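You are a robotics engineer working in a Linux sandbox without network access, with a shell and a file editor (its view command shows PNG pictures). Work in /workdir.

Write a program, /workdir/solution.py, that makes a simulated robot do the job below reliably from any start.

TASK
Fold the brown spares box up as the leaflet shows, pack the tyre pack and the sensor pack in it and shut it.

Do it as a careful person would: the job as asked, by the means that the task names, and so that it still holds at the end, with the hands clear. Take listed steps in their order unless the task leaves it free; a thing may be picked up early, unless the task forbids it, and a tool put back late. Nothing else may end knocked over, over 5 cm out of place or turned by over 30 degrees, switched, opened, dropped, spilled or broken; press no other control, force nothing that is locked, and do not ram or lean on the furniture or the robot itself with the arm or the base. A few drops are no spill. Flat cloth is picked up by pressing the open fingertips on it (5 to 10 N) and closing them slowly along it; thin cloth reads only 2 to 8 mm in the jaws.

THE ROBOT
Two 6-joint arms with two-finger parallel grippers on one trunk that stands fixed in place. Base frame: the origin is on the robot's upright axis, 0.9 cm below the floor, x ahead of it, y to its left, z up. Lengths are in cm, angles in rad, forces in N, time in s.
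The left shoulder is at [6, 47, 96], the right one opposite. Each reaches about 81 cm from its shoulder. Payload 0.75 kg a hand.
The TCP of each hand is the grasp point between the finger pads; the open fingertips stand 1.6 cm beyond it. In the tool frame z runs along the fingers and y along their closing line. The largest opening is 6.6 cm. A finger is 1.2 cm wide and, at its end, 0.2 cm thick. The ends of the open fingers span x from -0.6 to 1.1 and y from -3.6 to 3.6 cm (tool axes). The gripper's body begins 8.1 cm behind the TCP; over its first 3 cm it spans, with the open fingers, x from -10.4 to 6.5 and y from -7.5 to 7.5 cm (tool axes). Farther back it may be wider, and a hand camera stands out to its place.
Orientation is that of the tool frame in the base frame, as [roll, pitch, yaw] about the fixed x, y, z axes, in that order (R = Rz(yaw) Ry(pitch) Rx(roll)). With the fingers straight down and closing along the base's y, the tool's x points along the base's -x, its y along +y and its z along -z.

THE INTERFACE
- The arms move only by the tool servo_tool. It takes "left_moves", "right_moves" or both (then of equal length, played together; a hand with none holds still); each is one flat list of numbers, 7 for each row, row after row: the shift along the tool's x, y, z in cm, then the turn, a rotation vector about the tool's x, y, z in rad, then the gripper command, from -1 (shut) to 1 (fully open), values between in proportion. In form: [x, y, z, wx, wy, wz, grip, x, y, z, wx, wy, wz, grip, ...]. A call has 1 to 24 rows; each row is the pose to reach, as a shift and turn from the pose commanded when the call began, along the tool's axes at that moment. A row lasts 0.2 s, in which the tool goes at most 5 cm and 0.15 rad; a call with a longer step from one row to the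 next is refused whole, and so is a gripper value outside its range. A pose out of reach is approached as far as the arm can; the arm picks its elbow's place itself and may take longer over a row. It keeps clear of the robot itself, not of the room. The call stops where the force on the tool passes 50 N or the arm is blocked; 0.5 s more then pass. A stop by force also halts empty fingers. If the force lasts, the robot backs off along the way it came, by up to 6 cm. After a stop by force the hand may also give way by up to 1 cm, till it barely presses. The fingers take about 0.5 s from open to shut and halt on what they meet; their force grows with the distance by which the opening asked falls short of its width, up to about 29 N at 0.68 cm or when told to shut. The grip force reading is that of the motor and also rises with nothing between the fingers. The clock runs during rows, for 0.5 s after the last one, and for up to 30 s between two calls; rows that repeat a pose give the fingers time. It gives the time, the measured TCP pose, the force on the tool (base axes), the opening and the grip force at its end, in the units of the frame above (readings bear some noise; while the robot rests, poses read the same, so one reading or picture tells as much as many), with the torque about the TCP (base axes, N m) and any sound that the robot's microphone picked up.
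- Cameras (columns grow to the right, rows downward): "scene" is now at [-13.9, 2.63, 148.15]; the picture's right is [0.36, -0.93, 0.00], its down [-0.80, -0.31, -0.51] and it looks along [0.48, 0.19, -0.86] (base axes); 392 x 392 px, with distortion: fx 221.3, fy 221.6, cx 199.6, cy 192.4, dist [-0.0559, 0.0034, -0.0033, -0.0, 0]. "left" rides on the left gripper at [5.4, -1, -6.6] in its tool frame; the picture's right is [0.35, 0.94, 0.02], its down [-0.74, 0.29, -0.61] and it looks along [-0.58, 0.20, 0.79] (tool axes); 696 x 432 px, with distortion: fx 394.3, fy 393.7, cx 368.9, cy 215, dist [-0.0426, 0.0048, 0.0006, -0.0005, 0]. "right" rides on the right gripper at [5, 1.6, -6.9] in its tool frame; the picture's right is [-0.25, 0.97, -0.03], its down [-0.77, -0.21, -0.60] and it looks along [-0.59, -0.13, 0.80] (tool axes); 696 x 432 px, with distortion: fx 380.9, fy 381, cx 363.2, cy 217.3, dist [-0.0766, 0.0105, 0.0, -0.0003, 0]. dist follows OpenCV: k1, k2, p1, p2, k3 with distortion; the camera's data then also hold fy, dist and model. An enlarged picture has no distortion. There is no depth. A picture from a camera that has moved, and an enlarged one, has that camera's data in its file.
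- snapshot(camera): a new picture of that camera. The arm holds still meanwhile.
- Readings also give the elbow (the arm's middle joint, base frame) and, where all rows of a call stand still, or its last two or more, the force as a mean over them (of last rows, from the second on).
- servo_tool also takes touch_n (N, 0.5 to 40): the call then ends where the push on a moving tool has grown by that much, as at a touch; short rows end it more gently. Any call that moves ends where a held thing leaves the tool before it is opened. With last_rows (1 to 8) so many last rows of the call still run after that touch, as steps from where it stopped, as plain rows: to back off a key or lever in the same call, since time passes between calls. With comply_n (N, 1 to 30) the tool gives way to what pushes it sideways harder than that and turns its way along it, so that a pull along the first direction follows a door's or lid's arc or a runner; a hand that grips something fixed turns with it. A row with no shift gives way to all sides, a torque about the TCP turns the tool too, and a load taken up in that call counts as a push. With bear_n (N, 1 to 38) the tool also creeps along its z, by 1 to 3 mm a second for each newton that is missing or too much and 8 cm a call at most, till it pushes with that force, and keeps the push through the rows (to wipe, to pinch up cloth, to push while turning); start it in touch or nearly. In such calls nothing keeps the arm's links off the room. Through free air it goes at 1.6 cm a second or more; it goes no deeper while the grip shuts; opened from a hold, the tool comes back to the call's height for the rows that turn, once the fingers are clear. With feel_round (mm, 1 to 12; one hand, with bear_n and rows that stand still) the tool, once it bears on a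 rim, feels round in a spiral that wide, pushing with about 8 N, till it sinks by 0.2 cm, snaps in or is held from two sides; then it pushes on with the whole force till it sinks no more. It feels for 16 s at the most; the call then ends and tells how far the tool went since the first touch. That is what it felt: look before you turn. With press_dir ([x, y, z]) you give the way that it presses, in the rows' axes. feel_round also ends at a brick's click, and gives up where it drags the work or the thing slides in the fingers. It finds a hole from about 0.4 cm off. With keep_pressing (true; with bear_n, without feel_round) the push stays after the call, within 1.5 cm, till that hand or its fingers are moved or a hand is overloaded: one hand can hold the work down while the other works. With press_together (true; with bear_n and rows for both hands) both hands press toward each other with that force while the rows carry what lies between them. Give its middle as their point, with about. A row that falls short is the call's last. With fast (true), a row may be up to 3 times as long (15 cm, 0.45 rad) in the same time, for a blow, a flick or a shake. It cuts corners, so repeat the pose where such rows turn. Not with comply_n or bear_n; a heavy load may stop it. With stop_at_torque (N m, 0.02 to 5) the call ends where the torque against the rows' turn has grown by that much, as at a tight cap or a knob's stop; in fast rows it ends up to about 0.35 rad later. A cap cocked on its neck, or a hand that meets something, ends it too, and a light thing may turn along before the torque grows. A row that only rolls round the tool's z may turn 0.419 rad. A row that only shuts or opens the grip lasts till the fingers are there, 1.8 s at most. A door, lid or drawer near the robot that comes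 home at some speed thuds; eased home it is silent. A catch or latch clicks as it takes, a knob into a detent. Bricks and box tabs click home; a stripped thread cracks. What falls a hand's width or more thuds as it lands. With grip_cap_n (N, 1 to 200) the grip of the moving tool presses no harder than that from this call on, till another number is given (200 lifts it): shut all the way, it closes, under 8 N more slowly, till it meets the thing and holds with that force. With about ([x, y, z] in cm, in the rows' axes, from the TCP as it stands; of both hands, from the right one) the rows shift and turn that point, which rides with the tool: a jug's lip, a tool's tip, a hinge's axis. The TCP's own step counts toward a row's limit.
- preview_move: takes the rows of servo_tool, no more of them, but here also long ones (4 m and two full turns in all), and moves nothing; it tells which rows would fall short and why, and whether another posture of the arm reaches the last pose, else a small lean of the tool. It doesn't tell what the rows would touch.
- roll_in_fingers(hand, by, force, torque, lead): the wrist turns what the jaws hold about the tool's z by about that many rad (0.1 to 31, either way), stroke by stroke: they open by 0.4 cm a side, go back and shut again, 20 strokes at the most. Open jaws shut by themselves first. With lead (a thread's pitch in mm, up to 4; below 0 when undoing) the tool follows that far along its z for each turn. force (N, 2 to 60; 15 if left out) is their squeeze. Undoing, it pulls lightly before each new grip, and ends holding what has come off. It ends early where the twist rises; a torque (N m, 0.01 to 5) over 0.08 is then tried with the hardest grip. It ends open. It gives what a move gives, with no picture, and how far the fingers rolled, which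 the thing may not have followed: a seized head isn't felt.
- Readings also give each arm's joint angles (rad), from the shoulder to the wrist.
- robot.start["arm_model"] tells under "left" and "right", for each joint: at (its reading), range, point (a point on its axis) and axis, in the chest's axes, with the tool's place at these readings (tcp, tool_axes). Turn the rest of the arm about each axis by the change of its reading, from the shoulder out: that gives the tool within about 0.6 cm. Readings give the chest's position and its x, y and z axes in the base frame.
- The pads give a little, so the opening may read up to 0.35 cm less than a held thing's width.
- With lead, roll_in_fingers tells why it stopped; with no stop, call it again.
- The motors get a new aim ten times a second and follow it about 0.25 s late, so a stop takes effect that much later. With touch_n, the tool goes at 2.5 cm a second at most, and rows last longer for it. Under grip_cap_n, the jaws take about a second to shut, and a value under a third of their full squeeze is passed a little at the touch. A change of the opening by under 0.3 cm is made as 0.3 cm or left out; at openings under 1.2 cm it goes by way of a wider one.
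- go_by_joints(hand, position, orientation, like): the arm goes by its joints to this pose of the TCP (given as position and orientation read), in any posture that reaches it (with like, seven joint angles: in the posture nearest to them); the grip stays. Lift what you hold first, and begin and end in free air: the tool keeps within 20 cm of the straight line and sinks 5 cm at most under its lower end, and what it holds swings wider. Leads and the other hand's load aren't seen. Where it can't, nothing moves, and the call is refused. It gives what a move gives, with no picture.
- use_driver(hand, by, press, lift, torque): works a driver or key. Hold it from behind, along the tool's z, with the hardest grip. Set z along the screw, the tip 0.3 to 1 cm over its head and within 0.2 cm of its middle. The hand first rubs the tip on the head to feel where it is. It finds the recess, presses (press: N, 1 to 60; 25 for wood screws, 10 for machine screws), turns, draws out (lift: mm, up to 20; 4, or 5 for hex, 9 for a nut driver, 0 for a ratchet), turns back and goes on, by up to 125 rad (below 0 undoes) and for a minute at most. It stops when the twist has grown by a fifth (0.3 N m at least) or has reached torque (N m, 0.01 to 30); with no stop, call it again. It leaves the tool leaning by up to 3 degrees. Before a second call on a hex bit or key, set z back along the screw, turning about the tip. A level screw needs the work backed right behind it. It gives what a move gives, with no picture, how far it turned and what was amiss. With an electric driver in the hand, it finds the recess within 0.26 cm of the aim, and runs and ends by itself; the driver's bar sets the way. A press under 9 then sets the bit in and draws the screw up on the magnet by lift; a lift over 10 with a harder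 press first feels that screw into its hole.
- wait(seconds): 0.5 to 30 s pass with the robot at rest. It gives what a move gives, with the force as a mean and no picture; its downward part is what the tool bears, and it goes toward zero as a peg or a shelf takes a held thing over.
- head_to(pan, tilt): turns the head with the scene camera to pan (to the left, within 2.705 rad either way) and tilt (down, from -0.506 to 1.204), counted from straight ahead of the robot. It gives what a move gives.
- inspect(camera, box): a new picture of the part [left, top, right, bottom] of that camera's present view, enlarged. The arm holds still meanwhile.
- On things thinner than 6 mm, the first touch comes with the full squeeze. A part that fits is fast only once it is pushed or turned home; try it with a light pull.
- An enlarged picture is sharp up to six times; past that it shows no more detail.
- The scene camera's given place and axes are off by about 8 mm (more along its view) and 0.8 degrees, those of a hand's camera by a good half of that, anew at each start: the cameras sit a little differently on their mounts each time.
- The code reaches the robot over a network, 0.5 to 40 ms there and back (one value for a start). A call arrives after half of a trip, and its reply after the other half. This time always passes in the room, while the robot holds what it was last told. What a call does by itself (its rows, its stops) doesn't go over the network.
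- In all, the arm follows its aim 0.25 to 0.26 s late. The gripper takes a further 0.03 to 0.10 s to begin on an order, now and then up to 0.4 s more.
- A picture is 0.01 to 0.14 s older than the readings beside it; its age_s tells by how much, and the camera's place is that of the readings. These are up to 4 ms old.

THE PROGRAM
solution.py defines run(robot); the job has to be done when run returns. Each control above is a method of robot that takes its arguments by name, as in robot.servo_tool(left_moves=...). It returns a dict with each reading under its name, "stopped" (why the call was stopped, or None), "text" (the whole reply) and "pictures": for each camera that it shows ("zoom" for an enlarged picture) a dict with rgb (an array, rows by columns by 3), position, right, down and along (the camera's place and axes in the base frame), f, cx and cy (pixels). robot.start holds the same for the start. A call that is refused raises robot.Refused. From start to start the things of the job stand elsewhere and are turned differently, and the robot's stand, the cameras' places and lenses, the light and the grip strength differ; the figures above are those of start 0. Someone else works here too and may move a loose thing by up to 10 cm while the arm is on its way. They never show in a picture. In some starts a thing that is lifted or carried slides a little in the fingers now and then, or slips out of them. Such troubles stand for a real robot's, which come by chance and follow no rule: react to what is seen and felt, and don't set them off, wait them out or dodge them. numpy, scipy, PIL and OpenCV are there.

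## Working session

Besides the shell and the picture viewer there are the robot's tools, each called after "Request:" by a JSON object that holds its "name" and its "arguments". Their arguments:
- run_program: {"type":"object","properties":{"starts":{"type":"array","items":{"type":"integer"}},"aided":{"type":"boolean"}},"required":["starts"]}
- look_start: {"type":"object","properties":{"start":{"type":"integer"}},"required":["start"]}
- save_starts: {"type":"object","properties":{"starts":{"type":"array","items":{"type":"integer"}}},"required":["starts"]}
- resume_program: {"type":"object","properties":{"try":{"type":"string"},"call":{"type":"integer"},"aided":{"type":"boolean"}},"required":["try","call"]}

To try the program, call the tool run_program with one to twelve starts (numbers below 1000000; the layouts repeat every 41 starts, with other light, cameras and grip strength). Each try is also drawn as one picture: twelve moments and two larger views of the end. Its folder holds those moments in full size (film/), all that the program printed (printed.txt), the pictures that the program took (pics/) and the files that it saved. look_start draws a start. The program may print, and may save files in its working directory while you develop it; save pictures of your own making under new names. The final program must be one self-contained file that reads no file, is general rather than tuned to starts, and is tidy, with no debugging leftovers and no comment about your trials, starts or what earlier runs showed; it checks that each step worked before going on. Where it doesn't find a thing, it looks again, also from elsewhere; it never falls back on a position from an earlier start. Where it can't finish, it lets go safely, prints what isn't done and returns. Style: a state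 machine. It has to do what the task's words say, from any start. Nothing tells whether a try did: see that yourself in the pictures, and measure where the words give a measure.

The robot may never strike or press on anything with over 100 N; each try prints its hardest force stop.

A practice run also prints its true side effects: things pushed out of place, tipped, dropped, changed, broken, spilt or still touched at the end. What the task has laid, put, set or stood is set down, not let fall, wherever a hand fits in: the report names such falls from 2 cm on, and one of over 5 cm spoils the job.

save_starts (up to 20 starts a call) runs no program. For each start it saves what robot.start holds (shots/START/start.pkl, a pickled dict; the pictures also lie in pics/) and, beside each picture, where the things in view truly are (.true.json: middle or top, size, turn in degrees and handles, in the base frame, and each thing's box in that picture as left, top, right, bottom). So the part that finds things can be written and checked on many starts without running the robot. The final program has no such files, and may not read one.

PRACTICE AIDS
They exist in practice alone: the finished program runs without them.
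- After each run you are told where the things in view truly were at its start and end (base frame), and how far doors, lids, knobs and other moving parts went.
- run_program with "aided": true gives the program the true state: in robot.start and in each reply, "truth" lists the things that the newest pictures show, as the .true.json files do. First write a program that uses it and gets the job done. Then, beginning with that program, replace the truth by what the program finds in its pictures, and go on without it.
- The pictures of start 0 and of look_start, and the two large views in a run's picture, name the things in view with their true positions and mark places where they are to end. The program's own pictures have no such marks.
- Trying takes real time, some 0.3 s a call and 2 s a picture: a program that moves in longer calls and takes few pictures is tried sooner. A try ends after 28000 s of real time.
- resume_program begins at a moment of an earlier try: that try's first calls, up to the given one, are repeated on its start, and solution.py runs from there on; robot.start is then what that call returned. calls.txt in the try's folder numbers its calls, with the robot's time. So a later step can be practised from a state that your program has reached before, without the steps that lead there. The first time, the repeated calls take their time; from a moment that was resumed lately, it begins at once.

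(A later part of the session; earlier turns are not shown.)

View /workdir/runs/158_start28/film.png

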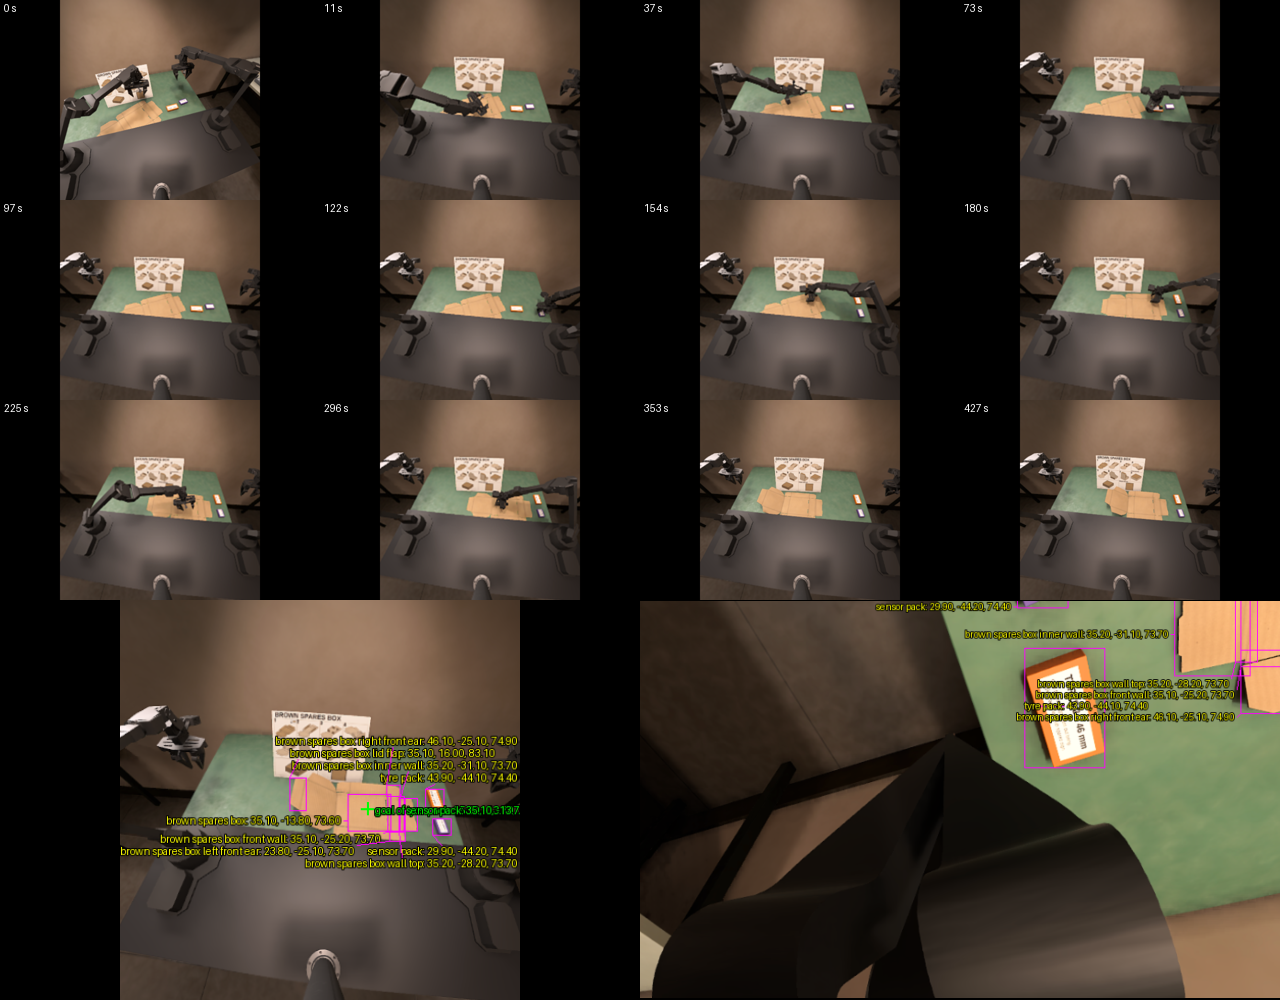

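View /workdir/runs/158_start29/film.png

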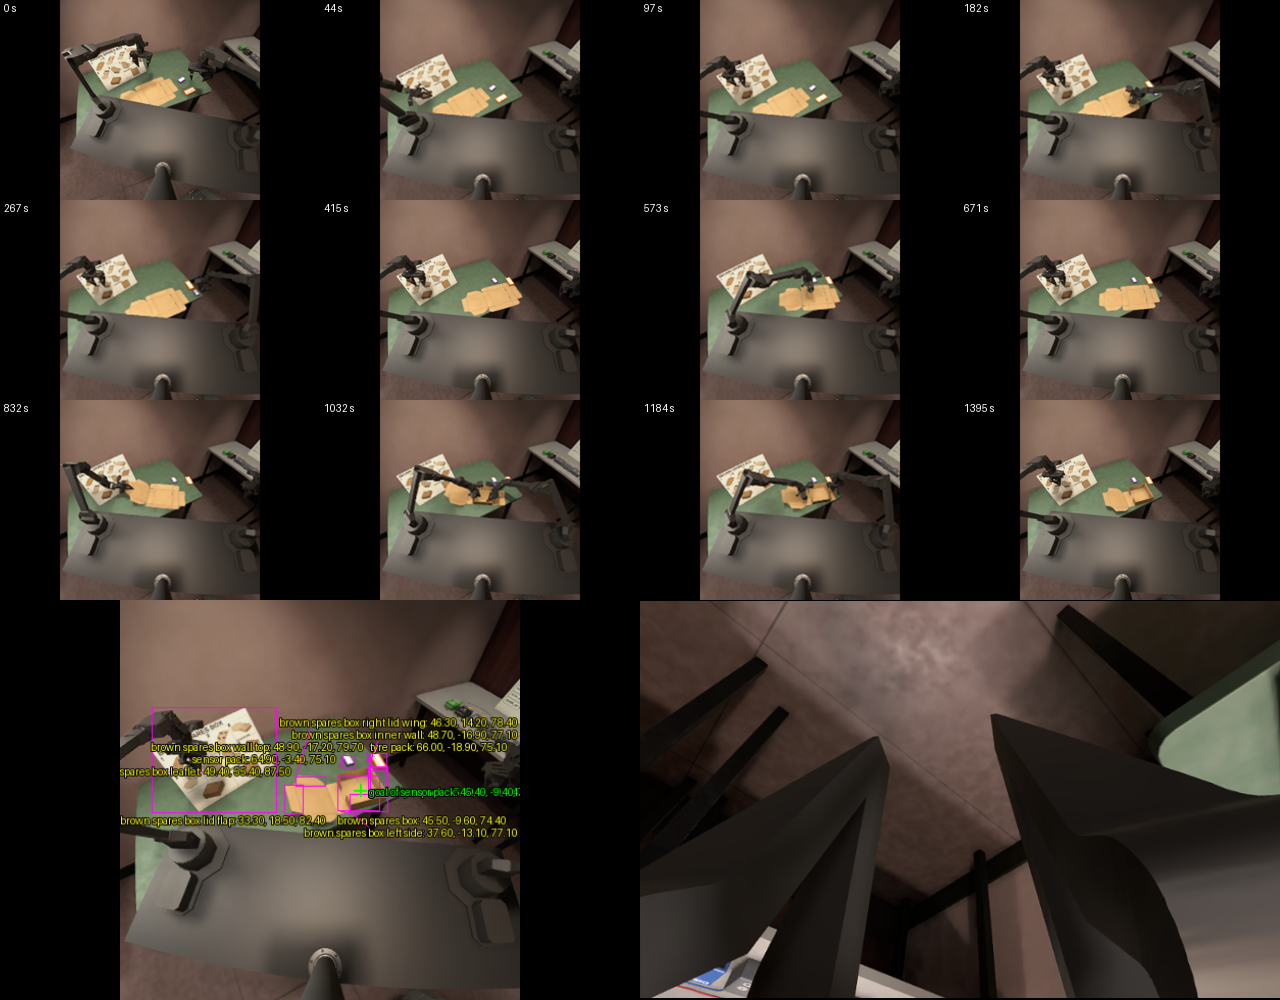

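```bash
cd /workdir; cp -r src /tmp/src_158; cat dev/pat; dev/pat 'runs/158_start2[89]' 2>&1 | cut -c1-3000; ls runs/158_start29 runs/158_start29/pics | head -30; cat dev/z_dev.py
```

```text
#!/usr/bin/env python3
# pat glob [from]: call patterns of plain runs
import re,sys,glob
for d in sorted(glob.glob('/workdir/runs/'+sys.argv[1]+'*')):
    L=[l.split() for l in open(d+'/calls.txt') if l[0].isdigit()]
    m={'servo_tool':'s','go_by_joints':'g','inspect':'i','snapshot':'p','wait':'w','head_to':'h'}; o=''
    for l in L:
        c=m[l[3]]
        if c=='g' and o[-2:]=='ii': o+=' %s:'%l[0]
        o+=c
    o=re.sub(r's{4,}',lambda m:'S%d'%len(m[0]),o).split()
    k=[i for i,x in enumerate(o) if re.search(r'gssgiS[123]\d',x)]
    print(d.split('/')[-1], *(o[k[0]:k[-1]+3] if k and len(sys.argv)<3 else o))
runs/158_start29:
calls.txt
film
film.png
pics
printed.txt
solution.py

runs/158_start29/pics:
000_left.json
000_left.png
000_right.json
000_right.png
000_scene.json
000_scene.png
004_scene.json
004_scene.png
005_zoom.json
005_zoom.png
006_scene.json
006_scene.png
009_left.json
009_left.png
013_left.json
013_left.png
016_left.json
016_left.png
020_left.json
020_left.png
024_left.json

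# ======== development wrapper ========
import builtins, pickle, time, traceback
np.set_printoptions(precision=2, suppress=True, linewidth=170)
_OUT = open('out.txt', 'w')
def print(*a): builtins.print('#%d' % DEV.n, re.sub(r' \(the readings are.*', '', ' '.join(map(str, a))), file=_OUT, flush=True)
class Halt(BaseException): pass
class DEV: states = {}; resume = None; until = None; film = (); halt = False; n = 0; t = 0; T = {}; log = []; seen = []; rig = None; job = None; note = ('',)
class Spy:
    def __init__(s, robot):
        s._r = robot; s.start = robot.start; s.Refused = robot.Refused; s._keep('start', robot.start)
    def _keep(s, name, r):
        DEV.t = r.get('t', DEV.t)
        for t in r.get('truth', []): DEV.T[t['name']] = t
        DEV.seen = [t['name'] for t in r.get('truth', [])]
        x = [l for l in r['text'].split('\n') if l and not l.startswith(('t:', 'left_', 'right_', 'chest', 'head', 'truth', 'left joints', 'right joints'))]
        x = [l for l in x if 'held thing' not in l and not l.startswith(('stops so far', 'stopped in'))]
        if x and not r['pictures']: print('  MSG', str(x)[:200])
        if r['pictures'] and name != 'start':
            pics = {}
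            for c, p in r['pictures'].items():
                pics[c] = dict(p); pics[c]['rgb'] = cv2.imencode('.png', np.asarray(p['rgb'], np.uint8))[1]
            rig = DEV.rig; job = DEV.job
            DEV.log.append(dict(n=DEV.n, pics=pics, T=dict(DEV.T), seen=DEV.seen, note=DEV.note,
                readings={k: v for k, v in rig.readings.items() if k not in ('pictures', 'truth', 'arm_model')},
                se2=(rig.scene_error.p, rig.scene_error.R), cc=dict(rig.card_colours), cal={h: (a.zero_errors, a.camera_error) for h, a in rig.arms.items()},
                box=job and job.box and (job.box.place.p, job.box.place.yaw, dict(job.box.angles))))
    def __getattr__(s, name):
        def f(**k):
            DEV.n += 1
            try: r = getattr(s._r, name)(**k)
            except s.Refused:
                if 'like' in k: print('refused', k['hand'], DEV.rig.arms[k['hand']].read_joints, np.delete(k['like'], 2))
                raise
            s._keep(name, r); return r
        return f
_init = Rig.__init__
def _i(s, robot): DEV.rig = s; _init(s, robot)
Rig.__init__ = _i
def true_place():
    t = DEV.T['brown spares box']; c = vec(*t['centre'][:2]); a = []
    for n, (u, v) in (('lid flap', (0, 30.2)), ('left lid wing', (-8.2, 22.08)), ('right lid wing', (8.2, 22.08)), ('lid', (0, 13.95))):
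        x = DEV.T.get('brown spares box ' + n)
        if x and x['name'] in DEV.seen and abs(x['pivot'][2] - t['centre'][2]) < .3: a.append((bearing(vec(*x['pivot'][:2]) - c) - bearing((u, v)), v * v))
    yaw = np.average([x[0] for x in a], weights=[x[1] for x in a]) if a else t['yaw']
    return Frame.level(*c, (t['centre'][2] + sum(t['foot_top_z'])) / 3 - .15, float(np.clip(yaw, t['yaw'] - .5, t['yaw'] + .5)))
SHORT = {'near side': 'nS', 'far side': 'fS', 'near back ear': 'nB', 'far back ear': 'fB', 'near front ear': 'nF', 'far front ear': 'fF', 'front wall': 'FW', 'wall top': 'WT', 'inner wall': 'IW', 'near wing': 'nW', 'far wing': 'fW', 'flap': 'FL', 'back wall': 'BW', 'lid': 'LID'}
def tname(n): return 'brown spares box ' + n.replace('near', 'left').replace('far', 'right').replace('wing', 'lid wing').replace('flap', 'lid flap')
def true_angles(): return {n: DEV.T[tname(n)]['now'] for n in SHORT if tname(n) in DEV.T}
_run = globals().get('run')
def run(robot):
    t0 = time.time()
    try: (globals().get('main') or _run)(Spy(robot))
    except Halt: pass
    except Exception: print(traceback.format_exc(limit=-4)[-900:])
    print('sim %.0f real %.0f cpu %.0f' % (DEV.t, time.time() - t0, time.process_time()))
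    pickle.dump(DEV.log, open('log.pkl', 'wb')); pickle.dump(DEV.states, open('states.pkl', 'wb'))

def _wrap(cls, name, before=None, after=None):
    f = getattr(cls, name)
    def g(s, *a, **k):
        if before: before(s)
        r = f(s, *a, **k)
        if after: after(s, r)
        return r
    g.__name__ = name; setattr(cls, name, g)
DEV.last = {}; DEV.off = None; DEV.place = None
def _cal(s, r):
    if s.planner and DEV.T:
        DEV.off = s.box.place @ true_place().inverse(); print('cal', true_place().change_to(s.box.place)[[0, 1, 2, 5]])
    if s.planner: print('leaflet', s.rig.room.leaflet.p[:2].round(), round(s.rig.room.leaflet.yaw))
def _dec(s, r):
    T = true_angles() if DEV.T else {}; o = []
    for n, k in SHORT.items():
        a = s.box.angles[n]; t = T.get(n, a); l = DEV.last.get(n, (0, 0))
        if abs(a - l[0]) > 4 or abs(t - l[1]) > 4: DEV.last[n] = (a, t); o.append('%s=%.0f' % (k, a) + ('(%.0f)' % t if abs(a - t) > 3.5 else ''))
    p = s.box.place
    if DEV.place is None or p.distance(DEV.place) > .5: o.append('at %.1f %.1f %.0f' % (*p.p[:2], p.yaw))
    DEV.place = p
    if DEV.off:
        e = (DEV.off @ true_place()).change_to(p)[[0, 1, 5]]
        if abs(e[:2]).max() > .35 or abs(e[2]) > 1: o.append('ERR%s' % e)
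    nm = r and r.__name__
    print(*o, '>', {'fold': s.fold_name, 'shift': s.goal and 'shift %.0f %.0f %.0f' % (*s.goal.p[:2], s.goal.yaw)}.get(nm) or '%s %s' % (nm, s.pack_name in s.packs and (s.pack_name[0] + str(s.packs[s.pack_name].place.p[:2].round()))))
_wrap(Job, '__init__', after=lambda s, r: setattr(DEV, 'job', s))
_wrap(Job, 'calibrate', after=_cal); _wrap(Job, 'decide', after=_dec)
for _n in ('survey', 'calibrate', 'see_box', 'see_packs', 'check_box_unmoved', 'check_pack_unmoved'):
    _wrap(Job, _n, before=lambda s, n=_n: setattr(DEV, 'note', (n, s.fold_name, s.pack_name, dict(s.expected))))


def _f(f): return f and (f.p, f.R)
def save_state(s):
    r = s.rig
    DEV.states[DEV.n] = pickle.dumps(dict(arms={h: (a.zero_errors, a.camera_error) for h, a in r.arms.items()}, se2=_f(r.scene_error), cc=r.card_colours, pan=s.pan,
        room=(r.room.height, r.room.table, _f(r.room.leaflet)), box=(_f(s.box.place), s.box.angles), clicks=r.clicks, locked=s.locked,
        packs={n: (_f(p.place), p.size) for n, p in s.packs.items()}, tries=dict(s.tries), off=_f(DEV.off), T=DEV.T,
        creasing={n: vars(c) for n, c in s.creasing.items()}))
def load_state(s):
    d = pickle.loads(DEV.resume); r = s.rig; DEV.resume = None
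    for h, a in r.arms.items(): a.zero_errors, a.camera_error = d['arms'][h]
    s.pan = d.get('pan', .15); r.card_colours = d.get('cc', dict(scene=(.31, -.35), left=(.25, -.35), right=(.1, -.35))); r.room = Room(*d['room'][:2], Frame(*d['room'][2])); s.box = Box(Frame(*d['box'][0]), d['box'][1])
    r.clicks = d['clicks']; s.locked = d['locked']; s.packs = {n: Pack(Frame(*f), z) for n, (f, z) in d['packs'].items()}
    DEV.off = d['off'] and Frame(*d['off']); DEV.T = {**d['T'], **DEV.T}
    c = r.look_around().camera; r.scene_error = Frame(*d['se2']) if 'se2' in d else c.inverse() @ Frame(*d['se']) @ c; r.overview.camera @= r.scene_error
    if getattr(DEV, 'keep', 0): s.tries.update(d['tries'])
    s.planner = Planner(r.room); s.calibrated_at = s.box.place
    return s.look
_survey = Job.survey
def survey(s): return load_state(s) if DEV.resume else _survey(s)
Job.survey = survey
def _until(s, r):
    if DEV.until and DEV.until(s): raise Halt
_wrap(Job, 'decide', before=save_state, after=_until)
def shot(s, tag='', box=None):
    DEV.note = ('film', tag); j = DEV.job
    s.look_at(j.box.place(np.array(DEV.view or [[-12, -17, 0], [12, 14, 7]], float)), 0)
    T = true_angles(); o = []
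    for n, k in SHORT.items():
        if n in T and abs(T[n] - DEV.shown.get(n, j.box.angles[n])) > 1.5: DEV.shown[n] = T[n]; o.append('%s=%.0f' % (k, T[n]))
    if DEV.off:
        e = j.box.place.change_to(DEV.off @ true_place())[[0, 1, 5]]
        if abs(e - DEV.shown.get('e', 0)).max() > .35: o.append('moved%s' % e.round(1)); DEV.shown['e'] = e
    for h, a in s.arms.items():
        if a.key and not s.is_parked(h) and h[0] in tag:
            o.append('%s d%s F%s' % (h[0], ((s.tips(h).p - a.key.p) @ j.box.place.R).round(1), (vec(*s.readings[h + '_force']) @ j.box.place.R).round().astype(int)) + (' w%.1f' % s.tips(h).opening) * (h == 'right'))
    print('   ', *o)
DEV.view = None; DEV.shown = {}; DEV.rows = 24
_follow = Rig.follow
def follow(s, step):
    global ROWS_PER_CALL
    on = DEV.job.planner and (DEV.state in DEV.film or DEV.state == 'fold' and DEV.job.fold_name in DEV.film)
    if not on: return _follow(s, step)
    ROWS_PER_CALL = DEV.rows; c = s.call
    def call(name, **k):
        r = c(name, **k)
        if name == 'servo_tool' and (DEV.only is None or DEV.only in step.paths) and min(DEV.job.box.place.local(s.tips(h).p)[2] for h in step.paths) < DEV.below: shot(s, ''.join(h[0] for h in step.paths))
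        return r
    s.call = call
    try: _follow(s, step)
    finally: del s.call; ROWS_PER_CALL = 24
Rig.follow = follow; DEV.only = None; DEV.below = 8
_ct = Job.count_try
def count_try(s, state):
    DEV.state = state; DEV.shown = {}
    if state == 'recover' and DEV.halt: shot(s.rig, 'lr'); raise Halt
    _ct(s, state)
Job.count_try = count_try
```

```bash
cd /workdir && cat src/e_room.py src/f_rig.py
```

```text
# ---------------------------------------------------------------- the table and what stands on it

LEAFLET_HALF_WIDTH, LEAFLET_DEPTH, LEAFLET_HEIGHT, LEAFLET_LEAN = 21.0, 19.3, 26.5, 27.0
PACK_HEIGHT = 1.8
COLOUR_STRENGTHS = (0.7, 0.45, 0.28)
PACK_SIZES = {'tyre pack': (9.8, 5.0), 'sensor pack': (7.0, 4.5)}


def hull_of(points, tolerance=0.3):
    """The outline round points as seen from above, counterclockwise."""
    hull = cv2.convexHull(np.asarray(points, np.float32)[:, :2].copy())
    return cv2.approxPolyDP(hull, tolerance, True)[:, 0].astype(float)


def off_platform(points):
    """How far points lie in front of or above the robot's own platform."""
    return np.maximum(points[..., 0] - PLATFORM_EDGE, points[..., 2] - PLATFORM_TOP - 2)


def depth_inside(outline, points):
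    edges = np.roll(outline, -1, 0) - outline
    inward = edges[:, ::-1] * (-1, 1) / norm(edges)[:, None]
    return (points[..., :2] @ inward.T - (outline * inward).sum(1)).min(-1)


@dataclass
class Room:
    """The table's height and outline, and the leaflet's frame at the middle of its foot."""
    height: float
    table: np.ndarray
    leaflet: Frame

    def off_leaflet(self, points):
        back, aside, _ = np.moveaxis(self.leaflet.local(points), -1, 0)
        up = points[..., 2] - self.height
        return np.maximum.reduce([up * sind(LEAFLET_LEAN) - back * cosd(LEAFLET_LEAN),
                                  abs(aside) - LEAFLET_HALF_WIDTH, up - LEAFLET_HEIGHT,
                                  back - LEAFLET_DEPTH])

    def cover_leaflet(self, picture):
        top = LEAFLET_HEIGHT * vec(sind(LEAFLET_LEAN) / cosd(LEAFLET_LEAN), 0, 1)
        picture.cover(self.leaflet([side * LEAFLET_HALF_WIDTH * EY + up * top
                                    for side in (-1, 1) for up in (0, 1)]), 3)

    def hand_margin(self, hand, tips, R):
        """How many cm a run of fingertip poses has to spare, in the arm's reach and in the room."""
        hull = tips[..., None, :] + HAND_HULL @ np.swapaxes(R, -1, -2)
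        clear = np.minimum(np.minimum(off_platform(hull) - 0.3, self.off_leaflet(hull) - 1).min(-1),
                           self.off_leaflet(tips) - 2)
        return np.minimum(posture_margins(hand, tips, R).max(0), clear.min(-1))


def find_leaflet(picture, height):
    def outline_at(place):
        slope = vec(sind(LEAFLET_LEAN), 0, cosd(LEAFLET_LEAN))
        edge = [(aside * EY, -slope) for aside in np.arange(-20, 20.1, 0.5)]
        edge += [(s * LEAFLET_HALF_WIDTH * EY + up * slope, s * EY)
                 for s in (-1, 1) for up in np.arange(1, 18, 0.5)]
        points, out = zip(*edge)
        return place(points), np.array(out) @ place.R.T

    blue = picture.rgb[..., 2].copy()
    table = picture.read(blue, picture.project(level_grid((28, 60), (-30, 55), height, 2)))
    paleness = 0.3 * np.log(np.maximum(blue, np.percentile(table, 30)))
    place = Frame.level(62, 15, height, 0)
    for reach, swing in ((28, 40), (12, 6), (3, 4)):
        place = search_place(picture, paleness, outline_at, place, reach, swing)
    return place


def find_table(picture, height):
    """The outline of the green top, counterclockwise, as far as it is in view."""
    grid = level_grid((12, 90), (-80, 95), height, 0.5)
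    redness = cv2.medianBlur(picture.read(picture.redness, picture.project(grid)), 5)
    seen = picture.shows(grid)
    middle = seen & (abs(grid[..., 0] - 45) < 18) & (abs(grid[..., 1] - 15) < 48)
    green = seen & (redness < np.percentile(redness[middle], 20) + 0.11)
    green = cv2.morphologyEx(green.astype(np.uint8), cv2.MORPH_OPEN, disc(2))
    _, blobs = cv2.connectedComponents(green)
    return hull_of(grid[(green > 0) & np.isin(blobs, blobs[middle])], 1.0)


def find_room(picture, blank):
    height = blank.place.p[2]
    table = find_table(picture, height)
    picture.cover(blank.rims()[0], 2)
    return Room(height, table, find_leaflet(picture, height))


@dataclass(frozen=True)
class Pack:
    """A pack's frame under its middle, with x along its length, and its length and width."""
    place: Frame
    size: np.ndarray

    def corners(self):
        signs = np.array(list(itertools.product((-0.5, 0.5), (-0.5, 0.5), (0, 1))))
        return self.place(signs * (*self.size, PACK_HEIGHT))


def card_colour(picture, blank):
    """The redness and blueness of the card, as this picture's camera would see it without glare."""
    points = blank.place(level_grid((-7, 8), (-18, 30), CARD, 1))
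    pixels = picture.project(points)
    redness, blueness = (np.median(picture.read(image, pixels)[picture.shows(points)])
                         for image in (picture.redness, picture.blueness))
    return max(redness, 0.12), min(blueness, -0.22)


def cover_raised_card(picture, box):
    """Marks in a picture those parts of the box that stand higher than a pack."""
    for name in PANELS:
        points = box.frames[name](STROKES[STROKE_PANELS == list(PANELS).index(name), 0])
        points = points[points[:, 2] > box.place.p[2] + CARD + PACK_HEIGHT]
        if len(points):
            picture.cover(points, int(0.5 * picture.focal[0] / norm(box.place.p - picture.camera.p)) + 1)


def pack_patches(picture, name, card, strength):
    """The pixels of the few largest patches that have a pack's colour, orange or violet, this strongly."""
    redness, blueness = picture.redness - card[0], picture.blueness - card[1]
    if name == 'tyre pack':
        mask = np.minimum(redness - blueness, 5 * redness) > strength
    else:
        mask = np.minimum(blueness, blueness + redness) > 0.3 + strength / 3
    mask = cv2.morphologyEx(np.uint8(mask & (cv2.erode(picture.covered, disc(2)) == 0)), cv2.MORPH_OPEN,
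                            np.ones((2, 2)), anchor=(0, 0))
    mask = np.roll(mask, (1, 1), (0, 1))
    patches = cv2.connectedComponents(cv2.dilate(mask, disc(6)))[1] * mask
    return [np.argwhere(patches == patch)[:, ::-1].astype(np.float32)
            for patch in 1 + np.argsort(-np.bincount(patches.ravel())[1:])[:3]]


def fit_pack(picture, patch, name, height):
    """The misfit of the pack whose outline fits best round a patch of pixels, and that pack."""
    ways = np.stack([cosd(np.arange(0, 360, 7.5)), sind(np.arange(0, 360, 7.5))])
    reach, usual = (patch @ ways).max(0) + 1, vec(*PACK_SIZES[name])
    cut_short = ~picture.shows(picture.on_level(patch[(patch @ ways).argmax(0)], height + 1))
    middle = picture.on_level(patch, height + PACK_HEIGHT).mean(0)
    scale = norm(middle - picture.camera.p) / picture.focal[0]

    def pack_of(values):
        return Pack(Frame.level(values[0], values[1], height, values[2]), values[3:])

    def misses(values):
        beyond = (picture.project(pack_of(values).corners()) @ ways).max(0) - reach
        return np.r_[scale * np.where(cut_short, np.minimum(beyond, 0), beyond), 0.4 * (values[3:] - usual)]

    fit = min((least_squares(misses, vec(*middle[:2], yaw, *usual), x_scale=(1, 1, 15, 1, 1))
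               for yaw in range(0, 180, 45)), key=lambda fit: fit.cost)
    return fit.cost + 10 * (abs(fit.x[3:] - usual).max() > 1.8 or cut_short.mean() > 0.7), pack_of(fit.x)


# ---------------------------------------------------------------- moving and looking

FULL_OPENING = 6.6
FULL_GRIP = 200
ROWS_PER_CALL = 24


@dataclass(frozen=True)
class Fly:
    """A hand goes through free air to a key pose."""
    hand: str
    key: Key

    @property
    def paths(self):
        return {self.hand: [self.key]}


@dataclass(frozen=True)
class Move:
    """Hands follow key poses together, in rows of at most `stride` cm and `swing` degrees.

    A move `on_surface` stays at the height where the fingertips bear now, which keeps their push true.
    """
    paths: dict
    stride: float = 1.5
    swing: float = 5.2
    still_rows: int = 1
    dwell: float = 0.0
    grip: float = FULL_GRIP
    on_surface: bool = False
    carrying: bool = False
    unless_clicked: bool = False


@dataclass(frozen=True)
class Check:
    """The job makes sure of something, by its method of this name, before the script goes on."""
    name: str
    paths: dict = field(default_factory=dict)


def move(hand, *keys, **manner):
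    return Move({hand: keys}, **manner)


def keys_of(script, hand):
    return [key for step in script for key in step.paths.get(hand, ())]


def placed(script, frame):
    """A script whose key poses are given in a frame, taken to that frame's parent."""
    return [Fly(step.hand, step.key.placed(frame)) if isinstance(step, Fly) else
            replace(step, paths={hand: [key.placed(frame) for key in path]
                                 for hand, path in step.paths.items()}) for step in script]


def parked(hand):
    return Key(vec(31, 50 * SIDE[hand], 98), attitude(0, 0))


class Rig:
    """The robot, with its arms and its cameras corrected as far as they are calibrated."""

    def __init__(self, robot):
        self.robot = robot
        self.arms = {hand: Arm(hand) for hand in SIDE}
        self.room = self.overview = self.readings = None
        self.scene_error = BASE
        self.card_colours = {}
        self.clicks = 0
        self.note(robot.start)

    def note(self, reply):
        if 'left_position' in reply:
            self.readings = reply
            for hand, arm in self.arms.items():
                arm.read_joints = np.delete(reply[f'{hand}_joint angles'], 2)
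        self.clicks += sum(line.count('click') for line in re.findall('heard:.*', reply['text']))

    def call(self, control, **arguments):
        try:
            reply = getattr(self.robot, control)(**arguments)
        except self.robot.Refused as refusal:
            raise Trouble(f'{control} was refused: {refusal}') from None
        self.note(reply)
        return reply

    def tips(self, hand):
        """Where the fingertips are now."""
        tool = self.arms[hand].tool()
        return Key(tool(FINGERTIP), tool.R, max(self.readings[f'{hand}_width'], 0))

    def flight_margin(self, hand, stations):
        """By how much a way in joint angles keeps clear, or at least as clear as its ends."""
        way = np.concatenate([np.linspace(a, b, 9) for a, b in zip(stations, stations[1:])])
        hull = np.array([links(hand, joints)[0](FINGERTIP + OPEN_HAND_HULL)
                         for joints in way + self.arms[hand].zero_errors])
        margins = (self.room.off_leaflet(hull).min(1) - 4, off_platform(hull).min(1) - 3,
                   hull[..., 2].min(1) - self.room.height - 10)
        return min(margin.min() - min(0, margin[0], margin[-1]) + 0.5 for margin in margins)

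    def route(self, hand, goal):
        start = self.arms[hand].read_joints
        if self.room is None or self.flight_margin(hand, [start, goal]) > 0:
            return []
        bends = itertools.product((0, 0.15, -0.15), (0, -0.15, -0.3, -0.5), (0, 0.25, 0.5))
        for bend in sorted(bends, key=norm):
            station = np.clip((start + goal) / 2 + (*bend, 0, 0, 0), JOINT_LOW, JOINT_HIGH)
            if self.flight_margin(hand, [start, station, goal]) > 0:
                return [station]
        raise Trouble(f'the {hand} hand has no clear way')

    def hop(self, hand, joints, tool=None, splits=2):
        """Goes straight in joint angles; a way that is refused as a whole is tried in halves."""
        tool = tool or links(hand, joints)[0]
        try:
            reply = self.call('go_by_joints', hand=hand, position=tool.p.tolist(),
                              orientation=Rotation.from_matrix(tool.R).as_euler('xyz').tolist(),
                              like=np.insert(joints, 2, 0).tolist())
        except Trouble:
            if not splits:
                raise
            self.hop(hand, (self.arms[hand].read_joints + joints) / 2, None, splits - 1)
            return self.hop(hand, joints, tool, splits - 1)
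        if reply['stopped']:
            raise Trouble(reply['stopped'])

    def fly(self, hand, key, keys_to_come=()):
        arm = self.arms[hand]
        arm.choose_wrist([key, *keys_to_come])
        goal, arm.key = arm.joints_for(key), None
        for station in self.route(hand, goal):
            self.hop(hand, station)
        arm.aimed_joints = arm.read_joints
        tool = arm.command_for(key)
        self.hop(hand, goal, tool)
        arm.commanded, arm.key = tool, key.opened(self.tips(hand).opening)

    def take_over(self, hand):
        """Goes on from where the hand is, after a stop has dropped its last command."""
        arm = self.arms[hand]
        arm.commanded = links(hand, arm.read_joints)[0]
        if arm.key is None:
            arm.key, arm.aimed_joints = self.tips(hand), arm.read_joints

    def start_afresh(self, hand):
        """Forgets where the hand was meant to be, and gives where it is."""
        self.arms[hand].key = None
        self.take_over(hand)
        return self.arms[hand].key

    def rows_for(self, step):
        """For each row, each moving hand's tool pose to ask for and its opening."""
        rows = []
        for index in range(max(map(len, step.paths.values()))):
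            legs = {hand: (self.arms[hand].key, path[min(index, len(path) - 1)])
                    for hand, path in step.paths.items()}
            count = max(1, *(int(np.ceil(max(
                norm(b.p - a.p) / step.stride, np.degrees(norm(rotvec(a.R.T @ b.R))) / step.swing,
                norm(b.push - a.push) / 6) - 1e-6)) for a, b in legs.values()))
            for part in np.arange(1, count + 1) / count:
                rows.append({})
                for hand, (a, b) in legs.items():
                    key, arm = a.toward(b, part), self.arms[hand]
                    push_change = (b.push - a.push) / count * (norm(b.p - a.p) < 0.01)
                    rows[-1][hand], arm.key = (arm.command_for(key, push_change), key.opening), b
        return rows + rows[-1:] * step.still_rows

    def eased(self, rows):
        """The rows, with more put in wherever one lies too far from the one before."""
        last, result = {hand: self.arms[hand].commanded for hand in rows[0]}, []
        for row in rows:
            changes = {hand: last[hand].change_to(tool) for hand, (tool, _) in row.items()}
            count = 1 + int(max(max(norm(c[:3]) / 4.5, norm(c[3:]) / 8.4) for c in changes.values()))
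            result += [{hand: (last[hand].nudged(changes[hand] * part / count), row[hand][1])
                        for hand in row} for part in range(1, count + 1)]
            last = {hand: tool for hand, (tool, _) in row.items()}
        return result

    def resumed(self, rows):
        """The rows to go on with after a stop, which has also eased a hand that only holds."""
        busy = {hand: (arm.commanded, arm.key.opening) for hand, arm in self.arms.items()
                if hand in rows[0] or not self.is_parked(hand)}
        for hand in busy:
            self.take_over(hand)
        return self.eased([{**busy, **row} for row in rows])

    def follow(self, step):
        if step.on_surface:
            step = replace(step, paths={
                hand: [replace(key, p=vec(*key.p[:2], self.tips(hand).p[2])) for key in path]
                for hand, path in step.paths.items()})
        rows = self.eased(self.rows_for(step))
        while rows:
            batch, moves = rows[:ROWS_PER_CALL], {}
            for hand in batch[0]:
                arm, numbers = self.arms[hand], []
                for tool, opening in (row[hand] for row in batch):
                    change = arm.commanded.change_to(tool)
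                    numbers += [*change[:3], *np.radians(change[3:]),
                                np.clip(2 * opening / FULL_OPENING - 1, -1, 1)]
                moves[f'{hand}_moves'], arm.commanded = list(map(float, numbers)), batch[-1][hand][0]
            stopped = self.call('servo_tool', grip_cap_n=step.grip, **moves)['stopped']
            if stopped and (step.carrying or 'held thing' not in stopped):
                raise Trouble(stopped)
            if stopped:
                at_row = re.search(r'row (\d+)', stopped)
                rows = self.resumed(rows[(int(at_row[1]) if at_row else len(batch)) - 1:])
            else:
                rows = rows[ROWS_PER_CALL:]
        if step.dwell:
            self.call('wait', seconds=float(np.clip(step.dwell, 0.5, 30)))

    def play(self, script, checker=None):
        for step in script:
            if isinstance(step, Check):
                getattr(checker, step.name)()
            elif isinstance(step, Fly):
                self.fly(step.hand, step.key, keys_of(script, step.hand))
            elif not (step.unless_clicked and self.clicks >= TABS):
                self.follow(step)

    def is_parked(self, hand):
        return norm(self.tips(hand).p - parked(hand).p) < 4

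    def back_off(self, hand):
        """Eases the hand's push and its grip, and draws it out the way that its fingers point."""
        now = self.start_afresh(hand)
        gripping = now.opening > 0.15 and self.readings[f'{hand}_grasp_force'] > 2
        loose = now.opened(min(now.opening + 1.5 * gripping, FULL_OPENING))
        for back, up in ((14, 0), (8, 4), (0, 10), (3, 3)):
            out = Key(now.p - back * now.R[:, 2] + up * EZ, now.R, min(2 * loose.opening, FULL_OPENING))
            if self.room.hand_margin(hand, *stacked([out])) > 0:
                return self.follow(move(hand, loose, loose, loose, out))

    def cover_arms(self, picture):
        for hand, arm in self.arms.items():
            tool, points, _ = links(hand, arm.read_joints + arm.zero_errors)
            scale = picture.focal[0] / norm(tool.p - picture.camera.p)
            picture.cover(tool(FINGERTIP + OPEN_HAND_HULL), int(1.5 * scale))
            picture.cover(points[2:4], int(6 * scale))

    def park(self):
        for hand in SIDE:
            if not self.is_parked(hand):
                self.fly(hand, parked(hand))

    def look_around(self):
        self.overview = Picture(self.call('snapshot', camera='scene')['pictures']['scene'])
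        self.overview.camera @= self.scene_error
        return self.overview

    def look_at(self, points, border):
        """An enlarged scene picture of the points, with a border in cm."""
        pixels = self.overview.project(np.concatenate(
            [points + border * way for way in (EX, -EX, EY, -EY)]))
        size = self.overview.rgb.shape[0]
        half = min(np.ptp(pixels, axis=0).max(), size) / 2
        middle = np.clip((pixels.min(0) + pixels.max(0)) / 2, half, size - half)
        part = [int(edge) for edge in (*(middle - half), *(middle + half))]
        picture = Picture(self.call('inspect', camera='scene', box=part)['pictures']['zoom'])
        picture.camera @= self.scene_error
        return picture

    def look_from(self, hand):
        """A picture from a hand's camera with the fingers covered, and the camera's given mount."""
        picture = Picture(self.call('snapshot', camera=hand)['pictures'][hand])
        arm, half = self.arms[hand], self.tips(hand).opening / 2
        mount = links(hand, arm.read_joints)[0].inverse() @ picture.camera
        picture.camera = (arm.tool() @ mount).nudged(arm.camera_error)
        tip, middle, root = (list(itertools.product(width, (half, outside), [depth]))
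                             for width, outside, depth in (((-0.6, 1.1), half + 0.3, 1.6),
                                                           ((-1.6, 2.0), half + 2.4, -3.4),
                                                           ((-2.0, 2.4), 0.6 * half + 4, -5)))
        for side, corners in itertools.product((1, -1), (tip + middle, middle + root)):
            picture.cover(arm.tool()(corners * vec(1, side, 1)), 18)
        return picture, mount
```

```bash
cd /workdir && cat dev/rs dev/o dev/z dev/x2.py dev/sim.py; dev/pat 158_start29 all; dev/rs - - "" x2.py
```

```text
#!/usr/bin/env python3
# rs run call 'python settings' [extra files]: a dev build that goes on from a saved state (run '-' for none)
import sys,glob,pickle,subprocess
run,call,code,*extra=sys.argv[1:]
subprocess.run(['/workdir/dev/mk','dev',*extra])
with open('/workdir/solution.py','a') as f:
    if run!='-':
        d=glob.glob(f'/workdir/runs/{run}*')[0]; g=glob.glob(f'/tmp/data/{run}*.st') or [d+'/states.pkl']; S=pickle.load(open(g[0],'rb'))
        f.write(f'\nDEV.resume={S[int(call)]!r}\nDEV.n={call}\n'); print(d)
    f.write('\n'+code+'\n')
#!/bin/bash
# o [n] [lines]: print out.txt of the last n runs, and keep their logs in /tmp/data
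mkdir -p /tmp/data
for r in $(ls -d /workdir/runs/* | tail -${1:-1}); do b=$(basename $r); echo "== $b"; [ -f $r/log.pkl ] && mv $r/log.pkl /tmp/data/$b.pkl; [ -f $r/states.pkl ] && mv $r/states.pkl /tmp/data/$b.st; cut -c1-220 $r/out.txt | head -${2:-70}; done
#!/usr/bin/env python3
# z glob: one-line summaries of dev runs
import re,sys,glob
for d in sorted(glob.glob('/workdir/runs/'+sys.argv[1]+'*')):
    o=[]
    for l in open(d+'/out.txt'):
        l=l.strip()
        if '>' in l:
            s=l.split('> ')[-1]
            s=re.sub(r'shift.*','sh',s); s=re.sub(r'(clear|pack) (.).*',lambda m:m[1][0]+m[2],s)
            s=''.join(w[0] for w in s.split()) if ' ' in s else s
            o.append(s)
        elif 'MSG' in l: o.append('!'+re.sub(r'.*heard: |[\[\]\' ]','',l)[:40])
        elif not re.search(r' (cal|leaflet) ',l): o.append('{'+l[:110]+'}')
    print(d.split('/')[-1],' '.join(o))

def _more(s,r):
    DEV.note=('extra',); b=s.box
    for n in DEV.ex:
        if tname(n) not in DEV.seen and 'ear' not in n or n==s.fold_name: s.rig.look_at(b.frames[n](PANELS[n].outline),5)
_wrap(Job,'see_box',before=lambda s:setattr(DEV,'ex',list(s.expected)),after=_more)
# plans a whole job offline, with ideal folds and pushes
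import sys; sys.path.insert(0,'/workdir/dev')
from lay import *
import L
def fake(room):
    r=Rig.__new__(Rig); r.room=room; r.arms={h:Arm(h) for h in SIDE}
    for h,a in r.arms.items(): a.read_joints=a.joints_for(parked(h))
    return r
def go(r,h,key,more,o,nm):
    a=r.arms[h]; a.choose_wrist([key,*more]); g=a.joints_for(key)
    try:
        if r.route(h,g): o.append('~'+h[0])
    except Trouble: o.append('NOWAY:%s:%s'%(h[0],nm)); return False
    a.read_joints=g; return True
def flights(room,s,o,nm):
    r=fake(room)
    for st in [*s,*(Fly(h,parked(h)) for h in SIDE)]:
        if isinstance(st,Fly): go(r,st.hand,st.key,keys_of(s,st.hand) if st.key.p[2]!=98 else (),o,nm)
        for h,p in st.paths.items(): r.arms[h].read_joints=r.arms[h].joints_for(p[-1])
M={'left':Frame(vec(5.4,-1,-6.6),Rotation.from_matrix(np.array([[.35,.94,.02],[-.74,.29,-.61],[-.58,.2,.79]]).T).as_matrix()),'right':Frame(vec(5,1.6,-6.9),Rotation.from_matrix(np.array([[-.25,.97,-.03],[-.77,-.21,-.6],[-.59,-.13,.8]]).T).as_matrix())}
def tour(room,box,o):
    r=fake(room); o.append('<')
    for h in SIDE:
        for k in [*viewpoints(h,M[h],box.place,room),parked(h)]: go(r,h,k,(),o,'cal' if k.p[2]!=98 else 'calpark')
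    o.append('>')
def sim(i,jit=0):
    room,box,P=layout(i); rs=np.random.RandomState(i+100*jit)
    if jit:
        D=Frame.level(*box.place.p,0); D=D@Frame.level(rs.uniform(-2,2),rs.uniform(-4,4),0,rs.uniform(-4,4))@D.inverse()
        room=Room(room.height,D(np.c_[room.table,0*room.table[:,0]])[:,:2],D@room.leaflet); box=box.at(D@box.place); P={n:replace(p,place=D@p.place@Frame.level(0,0,0,rs.uniform(0,180))) for n,p in P.items()}
    j=Job.__new__(Job); j.packs=dict(P); j.tries=Counter(); j.locked=False; j.shifts_in_a_row=0; moved=False; j.box=box; j.planner=Planner(room); j.calibrated_at=box.place
    j.creasing={'side': Creasing(82, 87, 150, 12), 'front ear': Creasing(76, 85, 146, 6),'back ear': Creasing(87, 92, 153, 10), 'wing': Creasing(87, 93, 156, 8),'flap': Creasing(48, 57, 110, 0.5)}
    played=[]; j.rig=types.SimpleNamespace(room=room,play=lambda s,c=None:(played.append(s),flights(room,s,o,j.fold_name if nm=='fold' else nm))); pl=Plan(room,i); pl.box(box,(235,215,180)); pl.packs(P,0); o=[]; t0=time.time()
    for k in range(70):
        st=j.decide(); nm=st and st.__name__
        if not st: break
        if jit and not moved and nm in ('clear','pack'):
            moved=True; p=j.packs[j.pack_name]
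            for _ in range(20):
                q=replace(p,place=Frame(p.place.p+turn(EZ,rs.uniform(0,360))@EX*rs.uniform(4,10),p.place.R))
                if depth_inside(room.table,q.corners()).min()>0 and depth_inside(hull_of(j.box.rims()[0]),q.corners()).max()<0 and min(reach_to(h,q.place.p) for h in SIDE)<70 and all(norm(o.place.p-q.place.p)>8 for o in j.packs.values() if o is not p): j.packs[j.pack_name]=q; o.append('M(%.0f,%.0f)'%tuple(q.place.p[:2])); break
            continue
        try:
            if k==0: tour(room,j.box,o)
            if nm=='calibrate': j.calibrated_at=j.box.place; tour(room,j.box,o)
            elif nm=='shift': j.shift(); j.box=j.box.at(Frame(j.goal.p.copy(),j.goal.R)); o.append('[%.0f %.0f %.0f]'%(*j.goal.p[:2],j.goal.yaw)+('' if not j.box.is_flat() else played[-1][0].hand[0]+'%.0f'%-played[-1][-2].paths[played[-1][0].hand][0].push[2]+'/%.0f'%norm(j.goal.local(played[-1][-2].paths[played[-1][0].hand][0].p)))); pl.poly(hull_of(j.box.rims()[0]),(150,100,40))
            elif nm=='fold':
                if j.fold_name in('far side','front'): pl.poly(j.work_area,(0,160,160))
                j.play_best(placed(s,j.box.place) for s in FOLDS[j.fold_name].scripts(j.box.angles,**(dict(repeats=0) if j.fold_name=='lock' else {})))
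                j.box=j.box.folded(FOLDS[j.fold_name].leaves); j.locked|=j.fold_name=='lock'
            elif nm=='pack' and j.pack().__name__=='look': o.append('P')
            else:
                j.clear(); s=played[-1]; h=s[0].hand; p=j.packs[j.pack_name]
                if len(s)>6: k=s[-2].paths[h][0]; q=k.p; yaw=bearing(k.R[:,0]); h='c'
                else: a,b=s[3].paths[h][0].p,s[0].key.p; d=(a-b)*(1,1,0); q=a+3.5*d/norm(d)+rs.normal(0,.8,3); yaw=bearing(d)+90*rs.randint(2)
                pl.poly([p.place.p,q],(0,0,0),closed=False)
                j.packs[j.pack_name]=replace(p,place=Frame.level(*q[:2],room.height,yaw)); o.append(h[0].upper()+j.pack_name[0]); pl.packs({j.pack_name:j.packs[j.pack_name]})
                j.tries['clear']+=1
                if j.tries['clear']>10: o.append('ENDLESS'); break
        except Trouble as t: o.append('TROUBLE %s %s'%(nm,t)); break
    print(i,jit,'%.0fs'%(time.time()-t0),*o,flush=True); return pl.im
if __name__=='__main__':
    from multiprocessing import Pool
    with Pool(2) as p: ims=p.starmap(sim,[(i,int(sys.argv[2]) if len(sys.argv)>2 else 0) for i in eval(sys.argv[1])],1)
    sheet(ims,5,'/tmp/a.png')
158_start29 gghpipgspgwpgwpgwpgwpgwpggwpggwpgwpgwpgwpggspgwpgwpgwpgwpggwpgwpgwpgwpgwpgwpgiipiiiii 86:gspS6giiiii 101:gS4giiii 111:gspS6giiiii 126:gssiS7gipiii 143:gspS6giii 156:gspS6giii 169:gS4giiii 179:gspS6giii 192:gS4giiii 202:gspS6giiiiii 218:gssiS7gipiii 235:gspgwpgwpgwpgwpggwpgwpgwpgwpgwpgwpggspgwpgwpgwpgwpgwpggwpgwpgwpgwpgwpgiipiiiiii 314:gssiS7gipiii 331:gspgwpggwpgwpgwpgwpggwpgwpgwpgwpgwpggspgwpgwpgwpgwpggwpggwpgwpgwpgwpgwpgiipiii 409:gssiS7gipiii 426:gspgwpgwpgwpgwpggwpgwpgwpgwpgwpgwpggspgwpgwpgwpgwpggwpggwpgwpgwpgwpgwpgiipiii 503:gssgiS6wssggiiii 523:gS4giii 532:gssigssswS4ggiii 550:gssigssswS4ggiiii 569:gS4gipiii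 580:gssigsswssgggiii 596:gssigsswssggiii 611:gssgisswssggiii 626:gssggisswssgggiii 643:gssgisswssggiii 658:gssgisswssggiii 673:gssiS7gipiiii 691:gS4gipiii 702:gssigssswS4ggiii 720:gssigS5wsssggiii 739:gssgiS26ggiii 775:giS4giii 785:giS4giii 795:giS4giii 805:giS4giii 815:giS4giii 825:giS4giii 835:giS4giii 845:giS4giii 855:giS4giii 865:giS4giii
```

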